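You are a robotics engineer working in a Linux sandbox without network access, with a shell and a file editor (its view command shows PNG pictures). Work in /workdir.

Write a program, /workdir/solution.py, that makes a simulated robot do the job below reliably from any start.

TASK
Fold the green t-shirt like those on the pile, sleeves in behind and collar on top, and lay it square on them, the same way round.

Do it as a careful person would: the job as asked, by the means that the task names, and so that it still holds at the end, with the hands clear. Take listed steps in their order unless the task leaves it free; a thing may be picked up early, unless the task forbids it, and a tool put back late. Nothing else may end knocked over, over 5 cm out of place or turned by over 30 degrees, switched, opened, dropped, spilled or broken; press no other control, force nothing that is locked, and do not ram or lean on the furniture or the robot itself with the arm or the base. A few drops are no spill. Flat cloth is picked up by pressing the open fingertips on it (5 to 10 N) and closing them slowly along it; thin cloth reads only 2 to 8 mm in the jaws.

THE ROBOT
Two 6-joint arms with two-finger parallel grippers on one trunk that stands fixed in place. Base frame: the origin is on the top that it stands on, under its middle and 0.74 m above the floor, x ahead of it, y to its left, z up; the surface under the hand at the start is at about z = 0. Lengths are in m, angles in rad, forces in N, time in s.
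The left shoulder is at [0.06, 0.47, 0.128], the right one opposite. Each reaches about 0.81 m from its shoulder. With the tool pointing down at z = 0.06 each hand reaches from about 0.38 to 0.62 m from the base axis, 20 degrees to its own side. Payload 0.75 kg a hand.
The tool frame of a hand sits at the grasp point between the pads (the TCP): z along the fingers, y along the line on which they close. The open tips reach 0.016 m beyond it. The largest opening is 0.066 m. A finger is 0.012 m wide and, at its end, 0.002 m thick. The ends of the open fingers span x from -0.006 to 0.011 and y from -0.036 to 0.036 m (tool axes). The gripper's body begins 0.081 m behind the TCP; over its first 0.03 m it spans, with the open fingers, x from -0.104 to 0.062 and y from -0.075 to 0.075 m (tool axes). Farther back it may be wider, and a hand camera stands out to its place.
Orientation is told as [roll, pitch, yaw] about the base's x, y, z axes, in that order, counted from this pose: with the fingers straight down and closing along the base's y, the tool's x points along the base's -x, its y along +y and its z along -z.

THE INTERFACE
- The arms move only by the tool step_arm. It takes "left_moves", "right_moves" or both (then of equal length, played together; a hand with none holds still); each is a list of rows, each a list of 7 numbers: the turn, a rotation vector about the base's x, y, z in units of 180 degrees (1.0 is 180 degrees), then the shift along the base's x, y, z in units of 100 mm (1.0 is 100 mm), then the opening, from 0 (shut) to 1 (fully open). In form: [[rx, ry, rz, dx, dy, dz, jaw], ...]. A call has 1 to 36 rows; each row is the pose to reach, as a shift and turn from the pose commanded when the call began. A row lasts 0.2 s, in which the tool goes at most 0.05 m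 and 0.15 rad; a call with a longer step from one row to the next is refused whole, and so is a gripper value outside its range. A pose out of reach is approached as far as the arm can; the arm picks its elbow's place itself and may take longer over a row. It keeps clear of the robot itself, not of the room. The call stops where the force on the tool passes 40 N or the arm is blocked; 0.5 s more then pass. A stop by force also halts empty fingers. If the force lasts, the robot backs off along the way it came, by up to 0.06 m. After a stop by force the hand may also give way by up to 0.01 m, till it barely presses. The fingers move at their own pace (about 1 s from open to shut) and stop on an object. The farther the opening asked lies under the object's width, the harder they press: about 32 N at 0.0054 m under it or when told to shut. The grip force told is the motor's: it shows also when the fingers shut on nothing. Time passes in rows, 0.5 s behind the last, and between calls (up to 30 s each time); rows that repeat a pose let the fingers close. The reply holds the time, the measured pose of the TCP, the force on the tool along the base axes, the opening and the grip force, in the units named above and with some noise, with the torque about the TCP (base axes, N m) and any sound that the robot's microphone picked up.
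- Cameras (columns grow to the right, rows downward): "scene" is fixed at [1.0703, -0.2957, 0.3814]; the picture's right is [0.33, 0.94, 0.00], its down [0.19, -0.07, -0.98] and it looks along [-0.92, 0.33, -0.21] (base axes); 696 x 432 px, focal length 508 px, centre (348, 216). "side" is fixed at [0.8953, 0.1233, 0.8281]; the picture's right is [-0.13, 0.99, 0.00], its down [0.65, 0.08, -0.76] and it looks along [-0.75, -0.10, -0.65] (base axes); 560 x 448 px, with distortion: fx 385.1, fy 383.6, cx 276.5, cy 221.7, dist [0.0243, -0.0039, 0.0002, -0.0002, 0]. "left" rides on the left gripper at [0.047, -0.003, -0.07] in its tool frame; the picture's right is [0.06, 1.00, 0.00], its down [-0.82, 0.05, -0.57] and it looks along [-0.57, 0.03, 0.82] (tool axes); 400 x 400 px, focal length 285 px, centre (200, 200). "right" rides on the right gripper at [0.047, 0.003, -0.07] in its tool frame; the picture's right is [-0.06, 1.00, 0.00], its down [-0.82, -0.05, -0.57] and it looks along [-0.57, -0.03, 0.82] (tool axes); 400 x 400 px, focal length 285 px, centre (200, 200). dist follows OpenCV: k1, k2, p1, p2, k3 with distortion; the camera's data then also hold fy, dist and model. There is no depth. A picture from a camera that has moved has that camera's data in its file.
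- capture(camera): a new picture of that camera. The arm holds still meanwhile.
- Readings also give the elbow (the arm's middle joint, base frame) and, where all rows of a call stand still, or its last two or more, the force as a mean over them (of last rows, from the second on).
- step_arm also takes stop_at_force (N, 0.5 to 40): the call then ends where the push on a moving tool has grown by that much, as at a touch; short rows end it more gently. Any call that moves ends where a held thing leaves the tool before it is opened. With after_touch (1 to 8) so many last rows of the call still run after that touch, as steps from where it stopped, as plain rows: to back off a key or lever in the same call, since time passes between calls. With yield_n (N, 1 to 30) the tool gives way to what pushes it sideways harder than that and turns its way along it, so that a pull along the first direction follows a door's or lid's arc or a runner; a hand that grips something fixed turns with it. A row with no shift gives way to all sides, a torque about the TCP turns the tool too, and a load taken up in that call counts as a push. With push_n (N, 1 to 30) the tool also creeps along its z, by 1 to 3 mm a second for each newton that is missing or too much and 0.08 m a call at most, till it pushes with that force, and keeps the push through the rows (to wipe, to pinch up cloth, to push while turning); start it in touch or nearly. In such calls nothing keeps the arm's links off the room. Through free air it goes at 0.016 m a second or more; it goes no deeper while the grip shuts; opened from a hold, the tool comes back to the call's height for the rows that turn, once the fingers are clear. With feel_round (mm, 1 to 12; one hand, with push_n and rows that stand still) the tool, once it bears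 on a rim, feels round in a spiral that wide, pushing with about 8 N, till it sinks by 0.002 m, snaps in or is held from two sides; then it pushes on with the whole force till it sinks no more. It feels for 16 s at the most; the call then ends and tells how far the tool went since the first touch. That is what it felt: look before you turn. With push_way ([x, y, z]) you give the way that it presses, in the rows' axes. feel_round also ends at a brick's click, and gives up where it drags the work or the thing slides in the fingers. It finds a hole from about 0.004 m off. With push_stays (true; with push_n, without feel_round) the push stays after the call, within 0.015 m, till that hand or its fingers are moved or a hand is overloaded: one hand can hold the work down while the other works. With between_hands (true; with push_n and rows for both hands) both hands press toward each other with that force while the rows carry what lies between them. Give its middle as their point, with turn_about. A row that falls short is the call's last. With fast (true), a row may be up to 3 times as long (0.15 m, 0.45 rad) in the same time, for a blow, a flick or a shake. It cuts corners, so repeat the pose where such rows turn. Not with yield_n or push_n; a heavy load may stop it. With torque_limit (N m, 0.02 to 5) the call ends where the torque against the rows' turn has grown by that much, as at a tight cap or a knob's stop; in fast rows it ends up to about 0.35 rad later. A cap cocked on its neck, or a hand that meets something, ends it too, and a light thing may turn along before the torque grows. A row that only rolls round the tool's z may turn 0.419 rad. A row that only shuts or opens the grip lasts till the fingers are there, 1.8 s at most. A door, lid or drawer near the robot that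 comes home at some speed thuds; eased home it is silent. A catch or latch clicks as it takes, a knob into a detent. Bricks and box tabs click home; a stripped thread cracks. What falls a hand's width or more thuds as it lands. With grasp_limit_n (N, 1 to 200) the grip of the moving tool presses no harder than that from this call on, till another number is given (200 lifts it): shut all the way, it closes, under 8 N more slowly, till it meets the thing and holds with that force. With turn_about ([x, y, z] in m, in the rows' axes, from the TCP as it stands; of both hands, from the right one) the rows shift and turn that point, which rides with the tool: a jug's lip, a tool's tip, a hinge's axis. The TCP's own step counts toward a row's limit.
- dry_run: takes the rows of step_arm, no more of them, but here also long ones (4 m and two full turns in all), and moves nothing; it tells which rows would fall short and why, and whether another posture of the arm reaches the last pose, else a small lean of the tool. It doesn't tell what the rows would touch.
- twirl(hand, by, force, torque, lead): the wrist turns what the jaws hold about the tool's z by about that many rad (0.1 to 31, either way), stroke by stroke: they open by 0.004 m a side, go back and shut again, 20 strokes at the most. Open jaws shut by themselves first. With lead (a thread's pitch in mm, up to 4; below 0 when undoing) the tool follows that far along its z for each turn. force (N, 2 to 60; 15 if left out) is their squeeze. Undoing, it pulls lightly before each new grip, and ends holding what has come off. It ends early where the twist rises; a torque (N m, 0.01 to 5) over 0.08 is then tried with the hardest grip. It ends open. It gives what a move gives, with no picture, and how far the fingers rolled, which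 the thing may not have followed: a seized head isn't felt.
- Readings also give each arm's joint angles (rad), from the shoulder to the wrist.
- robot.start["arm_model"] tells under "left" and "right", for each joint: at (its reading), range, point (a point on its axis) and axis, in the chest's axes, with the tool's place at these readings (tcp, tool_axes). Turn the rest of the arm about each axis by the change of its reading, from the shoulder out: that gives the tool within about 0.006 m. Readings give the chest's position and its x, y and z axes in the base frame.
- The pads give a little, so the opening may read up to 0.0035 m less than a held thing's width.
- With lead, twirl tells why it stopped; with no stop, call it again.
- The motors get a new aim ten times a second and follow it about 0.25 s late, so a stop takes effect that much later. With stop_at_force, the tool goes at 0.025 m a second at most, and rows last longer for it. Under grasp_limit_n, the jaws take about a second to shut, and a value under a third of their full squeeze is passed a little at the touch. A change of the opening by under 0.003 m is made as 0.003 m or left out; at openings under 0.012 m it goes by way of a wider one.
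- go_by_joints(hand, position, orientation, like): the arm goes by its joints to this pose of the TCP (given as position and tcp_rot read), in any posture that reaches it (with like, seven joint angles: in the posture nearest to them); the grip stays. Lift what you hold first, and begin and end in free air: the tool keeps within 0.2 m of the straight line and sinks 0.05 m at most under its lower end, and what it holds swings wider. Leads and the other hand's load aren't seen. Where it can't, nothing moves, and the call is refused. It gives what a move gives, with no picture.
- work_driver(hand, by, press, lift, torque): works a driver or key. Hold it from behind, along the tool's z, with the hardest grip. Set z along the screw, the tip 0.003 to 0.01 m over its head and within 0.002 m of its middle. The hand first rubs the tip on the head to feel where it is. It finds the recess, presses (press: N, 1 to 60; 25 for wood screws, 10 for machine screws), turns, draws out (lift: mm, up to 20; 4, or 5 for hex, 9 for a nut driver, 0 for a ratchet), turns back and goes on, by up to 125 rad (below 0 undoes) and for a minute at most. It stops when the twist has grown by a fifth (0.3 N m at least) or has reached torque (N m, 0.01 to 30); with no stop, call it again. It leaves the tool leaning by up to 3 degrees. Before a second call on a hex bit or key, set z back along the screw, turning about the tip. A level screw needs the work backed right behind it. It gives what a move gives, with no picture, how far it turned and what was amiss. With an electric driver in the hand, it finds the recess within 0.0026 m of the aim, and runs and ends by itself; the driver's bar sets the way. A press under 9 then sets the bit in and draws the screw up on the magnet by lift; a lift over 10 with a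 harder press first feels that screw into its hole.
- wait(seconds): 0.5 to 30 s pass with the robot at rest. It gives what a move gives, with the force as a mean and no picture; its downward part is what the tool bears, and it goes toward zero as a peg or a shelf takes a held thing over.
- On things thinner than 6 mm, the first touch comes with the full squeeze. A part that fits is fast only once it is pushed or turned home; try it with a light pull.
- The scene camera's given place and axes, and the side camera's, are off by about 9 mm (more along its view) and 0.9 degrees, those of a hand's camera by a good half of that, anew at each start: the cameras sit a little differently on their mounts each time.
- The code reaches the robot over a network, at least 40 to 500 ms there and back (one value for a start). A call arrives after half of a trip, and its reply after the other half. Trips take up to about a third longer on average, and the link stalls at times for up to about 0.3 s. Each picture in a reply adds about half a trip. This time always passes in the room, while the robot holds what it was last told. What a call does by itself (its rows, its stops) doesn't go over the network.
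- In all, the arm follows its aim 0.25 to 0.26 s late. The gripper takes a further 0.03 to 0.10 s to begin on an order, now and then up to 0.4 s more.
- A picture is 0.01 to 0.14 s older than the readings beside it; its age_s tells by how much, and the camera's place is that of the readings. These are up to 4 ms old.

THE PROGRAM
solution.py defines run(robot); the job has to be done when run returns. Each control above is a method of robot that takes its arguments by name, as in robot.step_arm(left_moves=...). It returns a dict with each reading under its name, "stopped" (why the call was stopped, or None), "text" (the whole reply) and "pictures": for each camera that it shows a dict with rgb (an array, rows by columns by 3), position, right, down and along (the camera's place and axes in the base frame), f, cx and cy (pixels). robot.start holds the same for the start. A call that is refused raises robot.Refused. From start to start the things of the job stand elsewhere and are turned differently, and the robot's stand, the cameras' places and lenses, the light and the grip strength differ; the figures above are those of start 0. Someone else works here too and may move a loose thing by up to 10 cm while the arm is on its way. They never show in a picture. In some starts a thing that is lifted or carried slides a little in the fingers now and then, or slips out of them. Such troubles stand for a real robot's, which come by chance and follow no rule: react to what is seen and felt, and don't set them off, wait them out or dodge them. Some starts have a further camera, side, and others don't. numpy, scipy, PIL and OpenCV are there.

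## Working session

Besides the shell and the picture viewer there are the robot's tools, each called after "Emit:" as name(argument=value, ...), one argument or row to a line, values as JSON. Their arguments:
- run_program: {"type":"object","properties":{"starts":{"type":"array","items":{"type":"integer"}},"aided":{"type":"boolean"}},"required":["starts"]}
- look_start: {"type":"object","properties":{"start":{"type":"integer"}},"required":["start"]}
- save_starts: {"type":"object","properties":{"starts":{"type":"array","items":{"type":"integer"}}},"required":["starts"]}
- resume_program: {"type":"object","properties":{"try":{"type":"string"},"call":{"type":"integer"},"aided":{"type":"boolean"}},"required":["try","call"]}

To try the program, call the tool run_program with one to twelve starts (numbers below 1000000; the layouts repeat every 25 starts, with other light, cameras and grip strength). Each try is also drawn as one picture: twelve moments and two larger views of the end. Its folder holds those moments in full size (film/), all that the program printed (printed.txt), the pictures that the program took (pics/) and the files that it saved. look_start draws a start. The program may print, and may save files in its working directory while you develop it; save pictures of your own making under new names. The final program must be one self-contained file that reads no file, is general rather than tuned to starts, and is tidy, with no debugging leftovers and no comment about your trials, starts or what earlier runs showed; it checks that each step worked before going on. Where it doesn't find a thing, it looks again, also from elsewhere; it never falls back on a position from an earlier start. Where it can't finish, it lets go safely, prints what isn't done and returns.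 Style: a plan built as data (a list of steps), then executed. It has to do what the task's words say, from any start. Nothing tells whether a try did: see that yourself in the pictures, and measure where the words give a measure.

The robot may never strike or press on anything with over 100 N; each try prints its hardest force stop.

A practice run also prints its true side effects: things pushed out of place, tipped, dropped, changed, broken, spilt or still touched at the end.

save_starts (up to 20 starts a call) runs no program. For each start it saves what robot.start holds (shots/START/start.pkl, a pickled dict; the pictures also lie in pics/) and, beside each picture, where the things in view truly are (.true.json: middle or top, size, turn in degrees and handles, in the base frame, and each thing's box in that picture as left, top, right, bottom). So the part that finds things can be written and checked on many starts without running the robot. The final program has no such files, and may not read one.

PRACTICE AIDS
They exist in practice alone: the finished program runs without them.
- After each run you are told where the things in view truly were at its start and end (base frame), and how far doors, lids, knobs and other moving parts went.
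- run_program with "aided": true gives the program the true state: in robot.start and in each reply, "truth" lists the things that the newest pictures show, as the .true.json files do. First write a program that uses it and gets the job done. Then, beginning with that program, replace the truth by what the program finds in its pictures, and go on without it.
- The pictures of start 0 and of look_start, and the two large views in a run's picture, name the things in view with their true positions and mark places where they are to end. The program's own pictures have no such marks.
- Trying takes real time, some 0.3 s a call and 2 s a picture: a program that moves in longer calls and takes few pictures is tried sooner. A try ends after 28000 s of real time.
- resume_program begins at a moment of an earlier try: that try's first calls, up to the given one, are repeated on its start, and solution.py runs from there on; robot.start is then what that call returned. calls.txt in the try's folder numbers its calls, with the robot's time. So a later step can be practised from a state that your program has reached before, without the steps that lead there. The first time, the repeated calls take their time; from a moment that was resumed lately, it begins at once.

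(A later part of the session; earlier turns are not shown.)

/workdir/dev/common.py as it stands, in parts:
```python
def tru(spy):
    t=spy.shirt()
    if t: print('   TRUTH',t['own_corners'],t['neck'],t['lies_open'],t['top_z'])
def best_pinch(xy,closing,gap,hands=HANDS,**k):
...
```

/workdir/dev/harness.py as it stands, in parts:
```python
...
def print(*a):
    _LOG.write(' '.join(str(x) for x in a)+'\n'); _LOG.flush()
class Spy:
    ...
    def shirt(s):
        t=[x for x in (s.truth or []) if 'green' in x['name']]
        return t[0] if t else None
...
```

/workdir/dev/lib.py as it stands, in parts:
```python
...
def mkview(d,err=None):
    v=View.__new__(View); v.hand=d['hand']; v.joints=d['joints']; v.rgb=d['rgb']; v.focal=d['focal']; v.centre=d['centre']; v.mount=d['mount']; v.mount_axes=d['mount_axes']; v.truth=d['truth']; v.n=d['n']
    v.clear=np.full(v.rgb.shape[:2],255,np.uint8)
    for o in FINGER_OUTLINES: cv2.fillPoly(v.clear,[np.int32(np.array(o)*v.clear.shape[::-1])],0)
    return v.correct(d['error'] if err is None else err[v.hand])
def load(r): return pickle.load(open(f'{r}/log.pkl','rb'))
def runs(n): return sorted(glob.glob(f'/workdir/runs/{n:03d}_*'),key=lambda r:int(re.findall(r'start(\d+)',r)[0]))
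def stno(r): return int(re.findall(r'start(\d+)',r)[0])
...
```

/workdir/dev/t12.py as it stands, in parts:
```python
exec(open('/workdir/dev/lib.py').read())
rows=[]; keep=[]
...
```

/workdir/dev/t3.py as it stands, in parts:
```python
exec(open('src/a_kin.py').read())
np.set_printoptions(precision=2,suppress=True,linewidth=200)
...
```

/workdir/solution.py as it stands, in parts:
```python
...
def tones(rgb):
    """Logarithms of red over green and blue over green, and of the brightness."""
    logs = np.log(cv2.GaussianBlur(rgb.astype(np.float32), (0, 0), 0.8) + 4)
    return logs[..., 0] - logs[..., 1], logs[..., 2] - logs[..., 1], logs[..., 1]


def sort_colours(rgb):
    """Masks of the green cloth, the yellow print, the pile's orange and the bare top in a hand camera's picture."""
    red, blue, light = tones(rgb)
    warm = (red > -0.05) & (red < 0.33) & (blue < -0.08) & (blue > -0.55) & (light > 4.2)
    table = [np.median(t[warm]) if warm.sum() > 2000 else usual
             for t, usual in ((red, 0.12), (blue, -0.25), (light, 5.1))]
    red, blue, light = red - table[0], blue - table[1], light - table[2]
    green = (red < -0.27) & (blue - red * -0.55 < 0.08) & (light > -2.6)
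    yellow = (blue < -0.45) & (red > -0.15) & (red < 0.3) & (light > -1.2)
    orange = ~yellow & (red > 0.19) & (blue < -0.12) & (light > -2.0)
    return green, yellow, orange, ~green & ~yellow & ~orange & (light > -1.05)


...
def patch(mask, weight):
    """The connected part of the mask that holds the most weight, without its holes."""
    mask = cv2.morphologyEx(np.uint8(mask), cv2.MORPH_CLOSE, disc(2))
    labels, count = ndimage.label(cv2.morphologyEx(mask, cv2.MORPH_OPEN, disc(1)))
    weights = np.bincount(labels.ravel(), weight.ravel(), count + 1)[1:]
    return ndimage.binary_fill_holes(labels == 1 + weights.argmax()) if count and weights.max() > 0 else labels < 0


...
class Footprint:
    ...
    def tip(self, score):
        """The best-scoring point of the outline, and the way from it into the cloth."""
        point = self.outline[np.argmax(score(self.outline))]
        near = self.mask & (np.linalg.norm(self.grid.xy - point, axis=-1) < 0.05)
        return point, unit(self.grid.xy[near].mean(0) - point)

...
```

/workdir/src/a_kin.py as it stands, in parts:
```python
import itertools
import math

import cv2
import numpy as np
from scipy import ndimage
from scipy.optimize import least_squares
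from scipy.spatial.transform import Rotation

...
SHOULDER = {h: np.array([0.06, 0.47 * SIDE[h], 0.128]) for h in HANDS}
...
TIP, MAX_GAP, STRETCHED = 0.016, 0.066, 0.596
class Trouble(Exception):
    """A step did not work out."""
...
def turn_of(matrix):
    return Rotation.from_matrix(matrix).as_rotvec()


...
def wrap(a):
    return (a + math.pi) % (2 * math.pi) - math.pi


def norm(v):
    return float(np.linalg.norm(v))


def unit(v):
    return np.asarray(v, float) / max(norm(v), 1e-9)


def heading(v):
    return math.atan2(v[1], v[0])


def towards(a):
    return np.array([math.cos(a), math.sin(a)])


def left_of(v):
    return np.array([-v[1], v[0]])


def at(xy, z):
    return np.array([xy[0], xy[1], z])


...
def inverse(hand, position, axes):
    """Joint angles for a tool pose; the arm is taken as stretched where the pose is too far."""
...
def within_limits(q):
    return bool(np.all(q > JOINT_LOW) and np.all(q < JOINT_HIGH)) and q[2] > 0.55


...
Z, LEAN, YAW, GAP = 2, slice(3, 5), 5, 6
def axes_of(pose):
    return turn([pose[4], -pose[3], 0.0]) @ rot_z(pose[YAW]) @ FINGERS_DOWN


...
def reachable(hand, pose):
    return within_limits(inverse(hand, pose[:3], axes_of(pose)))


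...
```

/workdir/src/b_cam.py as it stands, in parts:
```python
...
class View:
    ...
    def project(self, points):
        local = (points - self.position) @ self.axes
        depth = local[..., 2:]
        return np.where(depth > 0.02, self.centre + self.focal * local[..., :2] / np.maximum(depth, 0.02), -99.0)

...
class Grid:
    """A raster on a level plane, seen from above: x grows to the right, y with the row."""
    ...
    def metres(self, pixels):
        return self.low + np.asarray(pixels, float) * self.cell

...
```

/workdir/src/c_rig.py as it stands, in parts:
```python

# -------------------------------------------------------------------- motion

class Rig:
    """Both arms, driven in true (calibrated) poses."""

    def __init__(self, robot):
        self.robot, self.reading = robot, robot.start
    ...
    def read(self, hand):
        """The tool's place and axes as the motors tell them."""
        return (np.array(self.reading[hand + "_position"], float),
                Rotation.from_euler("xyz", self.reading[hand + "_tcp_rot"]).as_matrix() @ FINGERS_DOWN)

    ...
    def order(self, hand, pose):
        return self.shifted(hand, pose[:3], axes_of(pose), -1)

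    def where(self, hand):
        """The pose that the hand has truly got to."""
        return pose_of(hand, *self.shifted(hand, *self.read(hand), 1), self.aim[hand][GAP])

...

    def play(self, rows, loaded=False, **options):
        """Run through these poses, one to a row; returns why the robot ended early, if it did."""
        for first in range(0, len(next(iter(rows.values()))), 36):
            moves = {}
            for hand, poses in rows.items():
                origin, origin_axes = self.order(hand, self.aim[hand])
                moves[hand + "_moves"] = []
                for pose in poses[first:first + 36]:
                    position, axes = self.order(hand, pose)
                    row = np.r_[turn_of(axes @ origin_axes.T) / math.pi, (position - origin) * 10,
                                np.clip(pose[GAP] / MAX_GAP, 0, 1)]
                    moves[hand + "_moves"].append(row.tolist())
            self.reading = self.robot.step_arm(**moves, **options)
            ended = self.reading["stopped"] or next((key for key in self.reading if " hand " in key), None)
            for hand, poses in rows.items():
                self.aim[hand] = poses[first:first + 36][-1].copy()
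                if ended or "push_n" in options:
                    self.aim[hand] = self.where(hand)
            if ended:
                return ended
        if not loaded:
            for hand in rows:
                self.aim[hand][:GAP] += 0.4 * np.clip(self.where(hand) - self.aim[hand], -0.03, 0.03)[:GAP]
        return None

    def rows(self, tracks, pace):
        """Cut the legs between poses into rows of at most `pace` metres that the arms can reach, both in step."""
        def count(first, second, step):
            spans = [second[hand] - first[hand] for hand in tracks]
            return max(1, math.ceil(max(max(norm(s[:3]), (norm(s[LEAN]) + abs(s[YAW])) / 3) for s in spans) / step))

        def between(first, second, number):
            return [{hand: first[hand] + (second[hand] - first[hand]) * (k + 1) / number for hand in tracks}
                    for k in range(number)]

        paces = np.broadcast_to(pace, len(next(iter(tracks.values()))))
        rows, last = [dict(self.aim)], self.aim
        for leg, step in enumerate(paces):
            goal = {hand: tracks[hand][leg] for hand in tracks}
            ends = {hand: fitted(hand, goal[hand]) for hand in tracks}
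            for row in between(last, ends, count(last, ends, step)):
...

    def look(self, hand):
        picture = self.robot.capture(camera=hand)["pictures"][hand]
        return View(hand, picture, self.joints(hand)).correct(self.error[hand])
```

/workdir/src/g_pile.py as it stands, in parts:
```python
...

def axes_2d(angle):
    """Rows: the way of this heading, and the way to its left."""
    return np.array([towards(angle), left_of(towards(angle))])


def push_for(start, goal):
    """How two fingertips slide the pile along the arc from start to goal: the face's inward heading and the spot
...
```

```bash
cd /workdir; mkdir -p old && cp -r src old/src3 && cp dev/common.py old/
python - <<'E'
import re
p='src/a_kin.py'; s=open(p).read()
s=s.replace("import itertools\nimport math\n","import itertools\nimport math\nimport re\nfrom collections import namedtuple\n")
s=s.replace("from scipy import ndimage\n","from scipy import ndimage\nfrom scipy.interpolate import interp1d\n")
s=s.replace('''def at(xy, z):''','''def axes_2d(angle):
    """Rows: the way of this heading, and the way to its left."""
    return np.array([towards(angle), left_of(towards(angle))])


def at(xy, z):''')
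s=s.replace('''    return within_limits(inverse(hand, pose[:3], axes_of(pose)))
''','''    clear_of_base = norm(pose[:2] - SHOULDER[hand][:2]) > 0.19
    return clear_of_base and within_limits(inverse(hand, pose[:3], axes_of(pose)))
''')
open(p,'w').write(s)
p='src/c_rig.py'; s=open(p).read()
i=s.index("    def play(self"); j=s.index("    def look(self")
s=s[:i]+'''    def play(self, rows, loaded=False, **options):
        """Run through these poses, one to a row; returns the number of the row that ended the call early, or 0."""
        for first in range(0, len(next(iter(rows.values()))), 36):
            moves = {}
            for hand, poses in rows.items():
                origin, origin_axes = self.order(hand, self.aim[hand])
                moves[hand + "_moves"] = []
                for pose in poses[first:first + 36]:
                    position, axes = self.order(hand, pose)
                    row = np.r_[turn_of(axes @ origin_axes.T) / math.pi, (position - origin) * 10,
                                np.clip(pose[GAP] / MAX_GAP, 0, 1)]
                    moves[hand + "_moves"].append(row.tolist())
            self.reading = self.robot.step_arm(**moves, **options)
            ended = self.reading["stopped"] or next((key for key in self.reading if " hand " in key), None)
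            number = int(next(iter(re.findall(r"row (\\d+)", ended)), 1)) if ended else 36
            for hand, poses in rows.items():
                self.aim[hand] = poses[first:first + number][-1].copy()
                if ended or "push_n" in options:
                    self.aim[hand] = self.where(hand)
            if ended:
                return first + number
        if not loaded:
            for hand in rows:
                self.aim[hand][:GAP] += 0.4 * np.clip(self.where(hand) - self.aim[hand], -0.03, 0.03)[:GAP]
        return 0

    def rows(self, tracks, pace):
        """Cut the legs between poses into rows that the joints can follow, with both hands in step."""
        rows, last = [], np.array([self.aim[hand] for hand in tracks])
        for goals, step in zip(zip(*tracks.values()), itertools.cycle(np.atleast_1d(pace))):
            end = np.array(list(map(fitted, tracks, goals)))
            poses = np.array([last] + [list(map(fitted, tracks, pair)) for pair in np.linspace(last, end, 17)[1:]])
            joints = [[inverse(hand, pose[:3], axes_of(pose)) for hand, pose in zip(tracks, pair)] for pair in poses]
            spans = np.diff(poses, axis=0)
            efforts = np.max([np.linalg.norm(spans[..., :3], axis=-1),
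                              (np.linalg.norm(spans[..., LEAN], axis=-1) + np.abs(spans[..., YAW])) / 3,
                              np.abs(wrap(np.diff(joints, axis=0))).max(-1) / (3.0 + 0.06 / step)], axis=(0, 2))
            done = np.r_[0.0, np.cumsum(efforts + 1e-9)]
            rows += list(interp1d(done, poses, axis=0)(np.linspace(0, done[-1], 1 + math.ceil(done[-1] / step))[1:]))
            last = end
        return dict(zip(tracks, np.swapaxes(rows, 0, 1)))

    def move(self, tracks, pace=STEADY, loaded=False):
        """Go through each hand's poses in straight legs; pace is one length of row, or one for each leg.
        Where an arm falls short, or its own haste reads as a force, the rest is done slowly."""
        for _ in range(4):
            fast, rows = np.max(pace) > STEADY + 0.006, self.rows(tracks, pace)
            ended = self.play(rows, loaded, **({"fast": True} if fast else {}))
            stopped = self.reading["stopped"]
            if stopped and not (fast and "force" in stopped):
                raise Trouble(stopped)
            tracks, pace = {hand: [*poses[ended:], poses[-1]] for hand, poses in rows.items()}, STEADY
            if not ended or all(norm(poses[0][:3] - self.aim[hand][:3]) < 0.012 and len(poses) == 1
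                                for hand, poses in tracks.items()):
                return
        raise Trouble("an arm could not get where it had to go")

'''+s[j:]
s=s.replace('''# -------------------------------------------------------------------- motion

class''','''# -------------------------------------------------------------------- motion

QUICK, BRISK, STEADY, GENTLE, SLOW = 0.12, 0.07, 0.04, 0.025, 0.015


class''')
open(p,'w').write(s)
E
cat > src/e_see.py <<'E'


# ---------------------------------------------------------- seeing the cloth

TABLE_GRID = Grid((-0.05, -0.72), (0.84, 0.72), 0.002)
GREEN, YELLOW, ORANGE, BARE, ANY = range(5)
PILE_HEIGHT, PILE_HALF = 0.042, np.array([0.1145, 0.0945])
# The flat shirt: hem to collar, half of the body's and the collar's width, and a cuff's tip from the collar.
SHIRT_LENGTH, BODY_HALF, COLLAR_HALF, CUFF_TIP = 0.425, 0.152, 0.047, np.array([-0.1, 0.245])


def tones(rgb):
    """Logarithms of red over green and blue over green, and of the brightness."""
    logs = np.log(cv2.GaussianBlur(rgb.astype(np.float32), (0, 0), 0.8) + 4)
    return logs[..., 0] - logs[..., 1], logs[..., 2] - logs[..., 1], logs[..., 1]


def sort_colours(rgb):
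    """Masks of the green cloth, the yellow print, the pile's orange and the bare top in a hand camera's picture."""
    red, blue, light = tones(rgb)
    warm = (red > -0.05) & (red < 0.33) & (blue < -0.08) & (blue > -0.55) & (light > 4.2)
    table = [np.median(t[warm]) if warm.sum() > 2000 else usual
             for t, usual in ((red, 0.12), (blue, -0.25), (light, 5.1))]
    red, blue, light = red - table[0], blue - table[1], light - table[2]
    green = (red < -0.27) & (blue + 0.55 * red < 0.08) & (light > -2.6)
    yellow = (blue < -0.45) & (red > -0.15) & (red < 0.3) & (light > -1.2)
    orange = ~yellow & (red > 0.19) & (blue < -0.12) & (light > -2.0)
    return green, yellow, orange, ~green & ~yellow & ~orange & (light > -1.05), np.ones_like(green)


def votes(views, z):
    """For each colour and each cell of the level z, how many pictures show the cell in that colour."""
    counts = np.zeros((5, *TABLE_GRID.shape))
    for view in views:
        uv = view.project(TABLE_GRID.points(z)).astype(np.float32)
        for count, mask in zip(counts, sort_colours(view.rgb)):
            count += cv2.remap(np.float32(mask & (view.clear > 0)), uv, None, cv2.INTER_LINEAR) > 0.5
    return counts


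def disc(radius):
    return cv2.getStructuringElement(cv2.MORPH_ELLIPSE, (2 * radius + 1, 2 * radius + 1))


def patch(mask, weight):
    """The connected part of the mask that holds the most weight, without its holes."""
    mask = cv2.morphologyEx(np.uint8(mask), cv2.MORPH_CLOSE, disc(2))
    labels, count = ndimage.label(cv2.morphologyEx(mask, cv2.MORPH_OPEN, disc(1)))
    weights = np.bincount(labels.ravel(), weight.ravel(), count + 1)[1:]
    return ndimage.binary_fill_holes(labels == 1 + weights.argmax()) if count and weights.max() > 0 else labels < 0


class Footprint:
    """Cloth of these colours with its outline on the level z, put together from several pictures."""

    def __init__(self, views, z=0.006, colours=(GREEN,)):
        counts, grid = votes(views, z), TABLE_GRID
        own = counts[list(colours)].sum(0)
        mask = patch(2 * (own + counts[YELLOW]) > counts[:ANY].sum(0), own > 0)
        self.views, self.points, self.emblem = views, grid.xy[mask], grid.xy[mask & (counts[YELLOW] > own)]
        self.area, self.emblem_area = len(self.points) * grid.cell ** 2, len(self.emblem) * grid.cell ** 2
        self.found = self.area > 0.008
        self.whole = self.found and (counts[ANY][cv2.dilate(np.uint8(mask), disc(2)) > 0] == 0).sum() < 20
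        if self.found:
            self.centre = self.points.mean(0)
            contour = max(cv2.findContours(np.uint8(mask), cv2.RETR_EXTERNAL, cv2.CHAIN_APPROX_NONE)[0], key=len)
            self.outline = grid.metres(contour[:, 0])

    def tip(self, scores):
        """The best-scoring point of the outline, and the way from it into the cloth."""
        point = self.outline[np.argmax(scores)]
        return point, unit(self.points[np.linalg.norm(self.points - point, axis=1) < 0.05].mean(0) - point)

    def hem(self, depth=0.12):
        """The end that looks most like the lower edge of a flat body: its two corners, the way from it up
        the body, and the share by which the cloth there differs from a rectangle."""
        points, cell, width = self.points[::3], 3 * TABLE_GRID.cell ** 2, 2 * BODY_HALF
        options = []
        for angle in np.radians(np.arange(0, 360, 2)):
            u, v = axes_2d(angle) @ points.T
            end = np.sort(u)[round(0.01 * width / cell)] - 0.01
            band = u < end + depth
            middle = np.median(v[band])
            inside = (band & (u > end) & (np.abs(v - middle) < BODY_HALF)).sum()
            options.append((1 + (band.sum() - 2 * inside) * cell / (width * depth), angle, end, middle))
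        misfit, angle, end, middle = min(options)
        u, v = axes_2d(angle) @ self.outline.T
        corners = [self.outline[np.argmax(side * v - u + (np.hypot(u - end, v - middle - side * BODY_HALF) < 0.08))]
                   for side in (1, -1)]
        return corners, towards(angle), misfit

    def collar(self, up, middle):
        """The middle between the collar's two points at the end that `up` leads to, looked for near the line
        through `middle`; and how deep the neckline dips between them."""
        u, v = axes_2d(heading(up)) @ (self.outline - middle).T
        across = np.arange(-0.13, 0.13, 0.001)
        top = ndimage.gaussian_filter1d([u[np.abs(v - a) < 0.002].max(initial=u.min()) for a in across], 1.5)
        tries = np.arange(-0.05, 0.05, 0.001)[:, None]
        outer, points, inner = (np.interp(tries + share * COLLAR_HALF * np.array([1, -1]), across, top)
                                for share in (1.45, 0.95, 0.4))
        dips = np.minimum(points - inner, 0.012).sum(1) + 0.5 * np.minimum(points - outer, 0.008).sum(1)
        best = np.argmax(ndimage.gaussian_filter1d(dips, 2.0) + 0.2 * points.min(1))
        return middle + points[best].mean() * up + tries[best] * left_of(up), (points - inner)[best].mean()

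    def box(self, rough):
        """The rectangle that holds nearly all of the cloth: its place (x, y, a heading near the rough one),
        half its length and width, and how far any cloth sticks out of it."""
        boxes = []
        for angle in rough + np.radians(np.arange(-35, 35, 0.5)):
            low, high = np.percentile(self.points[::3] @ axes_2d(angle).T, (1.5, 98.5), axis=0)
            boxes.append((np.r_[(low + high) / 2 @ axes_2d(angle), angle], (high - low) / 2 / 0.97))
        place, half = min(boxes, key=lambda box: box[1].prod())
        return place, half, (np.abs(within(place, self.outline)) - half).max()


def within(place, points):
    """The points in the axes of a place (x, y, heading)."""
    return (points - place[:2]) @ axes_2d(place[2]).T


def pile_place(pile):
    """Middle and heading of the collar end of a folded shirt's footprint; None if it does not look like one."""
    if pile.whole and 0.7 < pile.area / (4 * PILE_HALF.prod()) < 1.4 and pile.emblem_area > 0.0004:
        return pile.box(heading(pile.centre - pile.emblem.mean(0)))[0]
    return None


class Layout:
    """The axes of the shirt as it lies flat: from the middle of its collar, u points up the body and v across."""

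    def __init__(self, shirt, up, hem):
        self.shirt, self.hem = shirt, hem
        self.collar, self.dip = shirt.collar(up, hem)
        self.length, self.up = norm(self.collar - hem), unit(self.collar - hem)
        self.place, self.across = np.r_[self.collar, heading(self.up)], left_of(self.up)
        self.u, self.v = within(self.place, shirt.outline).T

    def point(self, u, v):
        return self.collar + u * self.up + v * self.across

    def hand(self, side):
        """The hand on the side where v has this sign."""
        return "left" if side * self.across[1] > 0 else "right"

    def edge(self, side, u, band=0.01):
        """How far out the cloth reaches on one side, about the level u."""
        return (side * self.v[np.abs(self.u - u) < band]).max(initial=0.0)

    def top(self, v):
        return self.u[np.abs(self.v - v) < 0.003].max(initial=-self.length)

    def is_open(self):
        """Whether the whole body lies spread out, however the sleeves may lie."""
        levels = -self.length + np.array([0.04, 0.1, 0.16])
        edges = np.array([[self.edge(side, u) for side in (1, -1)] for u in levels])
        return (abs(self.length - SHIRT_LENGTH) < 0.04 and self.dip > 0.003 and np.abs(edges - BODY_HALF).max() < 0.04
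                and min(self.edge(side, -0.12) for side in (1, -1)) > 0.11)
E
cat > dev/t13.py <<'E'
exec(open('/workdir/dev/lib.py').read())
for n in (7,8):
  for r in runs(n):
    d=load(r); V=[mkview(v) for v in d['views'][28:]]; groups=[]
    for v in V:
        if groups and v.n-groups[-1][-1].n<=1: groups[-1].append(v)
        else: groups.append([v])
    for g in groups:
        if len(g)!=2: continue
        f=Footprint(g)
        if not f.whole: print(n,stno(r),g[0].n,'not whole',f.area); continue
        c,up,mis=f.hem()
        if mis>0.15: continue
        L=Layout(f,up,(c[0]+c[1])/2); t=[x for x in g[-1].truth if 'green' in x['name']][0]
        print(n,stno(r),g[0].n,'mis %.2f len %.3f dip %.4f'%(mis,L.length,L.dip),L.is_open(),'neck in frame',within(L.place,np.array(t['neck'][:2])),t['lies_open'],t['top_z'],'reach',[round(L.edge(s,-0.12,0.1),3) for s in (1,-1)],'sh',[round(L.top(s*0.1),3) for s in (1,-1)],'w',round(norm(c[0]-c[1]),3))
E
mv src/f_hands.py src/g_pile.py old/; python dev/t13.py
```

```text
7 0 75 mis 0.04 len 0.267 dip 0.0010 False neck in frame [-0.121  0.004] 0.63 0.043 reach [np.float64(0.187), np.float64(0.242)] sh [np.float64(0.009), np.float64(-0.011)] w 0.293
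7 1 91 mis 0.05 len 0.285 dip 0.0013 False neck in frame [-0.112  0.054] 0.66 0.034 reach [np.float64(0.285), np.float64(0.167)] sh [np.float64(-0.016), np.float64(0.007)] w 0.293
7 4 93 mis 0.05 len 0.287 dip 0.0010 False neck in frame [-0.098  0.012] 0.67 0.027 reach [np.float64(0.198), np.float64(0.241)] sh [np.float64(0.009), np.float64(-0.009)] w 0.286
7 5 73 mis 0.12 len 0.202 dip 0.0170 False neck in frame [-0.198  0.119] 0.48 0.036 reach [np.float64(0.161), np.float64(0.161)] sh [np.float64(-0.069), np.float64(0.09)] w 0.32
7 6 74 mis 0.05 len 0.277 dip 0.0269 False neck in frame [-0.107 -0.053] 0.65 0.035 reach [np.float64(0.203), np.float64(0.175)] sh [np.float64(-0.012), np.float64(0.02)] w 0.302
7 9 77 mis 0.04 len 0.345 dip 0.0199 False neck in frame [-0.018 -0.006] 0.77 0.036 reach [np.float64(0.239), np.float64(0.228)] sh [np.float64(-0.017), np.float64(-0.043)] w 0.293
7 11 76 mis 0.04 len 0.262 dip 0.0031 False neck in frame [-0.075  0.014] 0.61 0.041 reach [np.float64(0.168), np.float64(0.224)] sh [np.float64(0.015), np.float64(-0.011)] w 0.302
7 13 75 mis 0.14 len 0.377 dip -0.0026 False neck in frame [-0.394  0.077] 0.72 0.042 reach [np.float64(0.131), np.float64(0.209)] sh [np.float64(-0.182), np.float64(-0.023)] w 0.289
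7 15 89 mis 0.04 len 0.311 dip 0.0004 False neck in frame [-0.097 -0.075] 0.71 0.049 reach [np.float64(0.178), np.float64(0.222)] sh [np.float64(-0.005), np.float64(-0.005)] w 0.31
7 22 91 mis 0.06 len 0.294 dip 0.0167 False neck in frame [-0.088 -0.029] 0.68 0.035 reach [np.float64(0.224), np.float64(0.179)] sh [np.float64(-0.012), np.float64(0.017)] w 0.275
8 0 80 mis 0.13 len 0.149 dip 0.0037 False neck in frame [-0.129 -0.105] 0.47 0.037 reach [np.float64(0.255), np.float64(0.152)] sh [np.float64(0.008), np.float64(0.011)] w 0.295
8 0 95 mis 0.06 len 0.302 dip 0.0017 False neck in frame [-0.083 -0.044] 0.69 0.032 reach [np.float64(0.221), np.float64(0.21)] sh [np.float64(-0.014), np.float64(0.015)] w 0.313
8 0 105 mis 0.06 len 0.369 dip 0.0038 False neck in frame [0.001 0.004] 0.76 0.037 reach [np.float64(0.179), np.float64(0.229)] sh [np.float64(-0.022), np.float64(-0.036)] w 0.31
8 0 115 mis 0.07 len 0.364 dip 0.0012 False neck in frame [0.003 0.01 ] 0.76 0.037 reach [np.float64(0.181), np.float64(0.193)] sh [np.float64(-0.01), np.float64(-0.032)] w 0.29
8 0 125 mis 0.06 len 0.365 dip 0.0080 False neck in frame [-0.003  0.001] 0.76 0.034 reach [np.float64(0.173), np.float64(0.202)] sh [np.float64(-0.017), np.float64(-0.04)] w 0.296
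8 1 81 mis 0.04 len 0.361 dip 0.0053 False neck in frame [-0.007  0.008] 0.77 0.031 reach [np.float64(0.223), np.float64(0.184)] sh [np.float64(-0.045), np.float64(0.004)] w 0.308
8 1 91 mis 0.05 len 0.389 dip 0.0086 True neck in frame [-0.006 -0.005] 0.84 0.028 reach [np.float64(0.214), np.float64(0.233)] sh [np.float64(-0.018), np.float64(-0.036)] w 0.31
8 1 107 mis 0.11 len 0.355 dip -0.0002 False neck in frame [-0.369 -0.103] 0.66 0.037 reach [np.float64(0.195), np.float64(0.121)] sh [np.float64(-0.033), np.float64(-0.13)] w 0.315
8 2 90 mis 0.07 len 0.238 dip -0.0003 False neck in frame [-0.134  0.04 ] 0.56 0.038 reach [np.float64(0.218), np.float64(0.177)] sh [np.float64(-0.003), np.float64(-0.005)] w 0.293
8 2 100 mis 0.03 len 0.382 dip 0.0016 False neck in frame [0.003 0.003] 0.74 0.037 reach [np.float64(0.177), np.float64(0.183)] sh [np.float64(-0.047), np.float64(-0.04)] w 0.298
8 4 93 mis 0.03 len 0.314 dip 0.0081 False neck in frame [-0.008 -0.001] 0.7 0.033 reach [np.float64(0.231), np.float64(0.24)] sh [np.float64(-0.006), np.float64(-0.026)] w 0.312
8 4 103 mis 0.03 len 0.387 dip 0.0046 True neck in frame [-0.001  0.005] 0.79 0.038 reach [np.float64(0.198), np.float64(0.209)] sh [np.float64(-0.035), np.float64(-0.028)] w 0.302
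8 4 119 mis 0.12 len 0.369 dip 0.0050 False neck in frame [-0.001  0.005] 0.66 0.041 reach [np.float64(0.096), np.float64(0.207)] sh [np.float64(-0.248), np.float64(-0.03)] w 0.295
8 5 79 mis 0.07 len 0.193 dip 0.0014 False neck in frame [-0.102  0.092] 0.5 0.035 reach [np.float64(0.149), np.float64(0.159)] sh [np.float64(0.043), np.float64(-0.032)] w 0.292
8 5 89 mis 0.07 len 0.324 dip 0.0007 False neck in frame [-0.093 -0.124] 0.61 0.046 reach [np.float64(0.138), np.float64(0.17)] sh [np.float64(0.014), np.float64(-0.046)] w 0.278
8 5 99 mis 0.08 len 0.307 dip -0.0021 False neck in frame [-0.057 -0.109] 0.61 0.047 reach [np.float64(0.154), np.float64(0.172)] sh [np.float64(0.011), np.float64(-0.047)] w 0.28
8 5 109 mis 0.08 len 0.257 dip 0.0001 False neck in frame [-0.092  0.117] 0.47 0.05 reach [np.float64(0.159), np.float64(0.148)] sh [np.float64(-0.065), np.float64(0.035)] w 0.303
8 6 86 mis 0.05 len 0.233 dip 0.0245 False neck in frame [-0.117  0.02 ] 0.57 0.043 reach [np.float64(0.187), np.float64(0.216)] sh [np.float64(0.02), np.float64(-0.012)] w 0.302
8 6 96 mis 0.04 len 0.387 dip 0.0074 True neck in frame [0.    0.004] 0.82 0.039 reach [np.float64(0.218), np.float64(0.207)] sh [np.float64(-0.027), np.float64(-0.019)] w 0.304
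8 6 106 not whole 0.053076
8 6 147 mis 0.14 len 0.348 dip 0.0086 False neck in frame [-0.179 -0.152] 0.63 0.048 reach [np.float64(0.158), np.float64(0.163)] sh [np.float64(-0.077), np.float64(-0.025)] w 0.251
8 6 175 mis 0.10 len 0.326 dip 0.0071 False neck in frame [-0.066 -0.048] 0.63 0.057 reach [np.float64(0.206), np.float64(0.136)] sh [np.float64(-0.039), np.float64(0.023)] w 0.279
8 7 89 mis 0.05 len 0.328 dip 0.0050 False neck in frame [-0.002  0.01 ] 0.76 0.04 reach [np.float64(0.255), np.float64(0.199)] sh [np.float64(-0.019), np.float64(-0.007)] w 0.309
8 7 99 mis 0.06 len 0.392 dip 0.0083 True neck in frame [-0.006  0.007] 0.83 0.036 reach [np.float64(0.182), np.float64(0.232)] sh [np.float64(-0.03), np.float64(-0.033)] w 0.314
8 7 115 mis 0.13 len 0.341 dip -0.0002 False neck in frame [-0.363 -0.109] 0.72 0.044 reach [np.float64(0.162), np.float64(0.219)] sh [np.float64(-0.023), np.float64(-0.034)] w 0.309
8 9 83 mis 0.05 len 0.347 dip 0.0128 False neck in frame [-0.011  0.001] 0.76 0.032 reach [np.float64(0.232), np.float64(0.224)] sh [np.float64(-0.025), np.float64(-0.032)] w 0.298
8 9 93 mis 0.04 len 0.384 dip 0.0080 False neck in frame [-0.003 -0.006] 0.84 0.036 reach [np.float64(0.211), np.float64(0.203)] sh [np.float64(-0.026), np.float64(-0.023)] w 0.306
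8 9 103 not whole 0.057636
8 9 170 mis 0.05 len 0.274 dip 0.0202 False neck in frame [-0.09   0.025] 0.62 0.038 reach [np.float64(0.197), np.float64(0.227)] sh [np.float64(-0.002), np.float64(-0.004)] w 0.305
8 9 180 not whole 0.007408
8 11 94 mis 0.05 len 0.267 dip 0.0015 False neck in frame [-0.104  0.04 ] 0.6 0.033 reach [np.float64(0.296), np.float64(0.137)] sh [np.float64(-0.023), np.float64(0.028)] w 0.296
8 11 104 mis 0.02 len 0.393 dip -0.0040 False neck in frame [ 0.004 -0.017] 0.77 0.035 reach [np.float64(0.226), np.float64(0.185)] sh [np.float64(-0.025), np.float64(-0.049)] w 0.302
8 11 120 mis 0.14 len 0.319 dip -0.0027 False neck in frame [-0.347 -0.088] 0.61 0.039 reach [np.float64(0.222), np.float64(0.147)] sh [np.float64(-0.01), np.float64(-0.137)] w 0.262
8 13 93 mis 0.13 len 0.295 dip 0.0077 False neck in frame [-0.073 -0.066] 0.55 0.047 reach [np.float64(0.141), np.float64(0.161)] sh [np.float64(-0.029), np.float64(0.062)] w 0.285
8 13 120 mis 0.11 len 0.255 dip 0.0000 False neck in frame [-0.014  0.102] 0.51 0.061 reach [np.float64(0.24), np.float64(0.149)] sh [np.float64(-0.005), np.float64(0.004)] w 0.296
8 13 130 mis 0.08 len 0.377 dip 0.0038 False neck in frame [-0.     0.095] 0.83 0.036 reach [np.float64(0.302), np.float64(0.138)] sh [np.float64(-0.002), np.float64(-0.044)] w 0.286
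8 15 80 mis 0.04 len 0.392 dip 0.0150 True neck in frame [-0.016  0.007] 0.87 0.026 reach [np.float64(0.222), np.float64(0.236)] sh [np.float64(-0.012), np.float64(-0.027)] w 0.291
8 15 90 mis 0.04 len 0.384 dip 0.0095 False neck in frame [-0.003 -0.002] 0.79 0.036 reach [np.float64(0.192), np.float64(0.207)] sh [np.float64(-0.033), np.float64(-0.032)] w 0.306
8 15 106 mis 0.14 len 0.341 dip -0.0016 False neck in frame [-0.344 -0.095] 0.63 0.04 reach [np.float64(0.233), np.float64(0.116)] sh [np.float64(-0.02), np.float64(-0.189)] w 0.283
8 22 90 mis 0.13 len 0.187 dip 0.0011 False neck in frame [-0.213 -0.108] 0.48 0.045 reach [np.float64(0.16), np.float64(0.215)] sh [np.float64(0.066), np.float64(-0.066)] w 0.3
8 22 128 mis 0.12 len 0.214 dip 0.0069 False neck in frame [-0.006 -0.079] 0.46 0.06 reach [np.float64(0.153), np.float64(0.193)] sh [np.float64(0.003), np.float64(0.012)] w 0.288
8 22 138 not whole 0.01584
8 22 178 mis 0.09 len 0.248 dip 0.0024 False neck in frame [-0.121 -0.054] 0.6 0.033 reach [np.float64(0.204), np.float64(0.219)] sh [np.float64(-0.024), np.float64(0.017)] w 0.275
8 22 188 mis 0.07 len 0.371 dip 0.0108 False neck in frame [-0.013 -0.006] 0.85 0.029 reach [np.float64(0.197), np.float64(0.187)] sh [np.float64(-0.032), np.float64(-0.009)] w 0.295
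```

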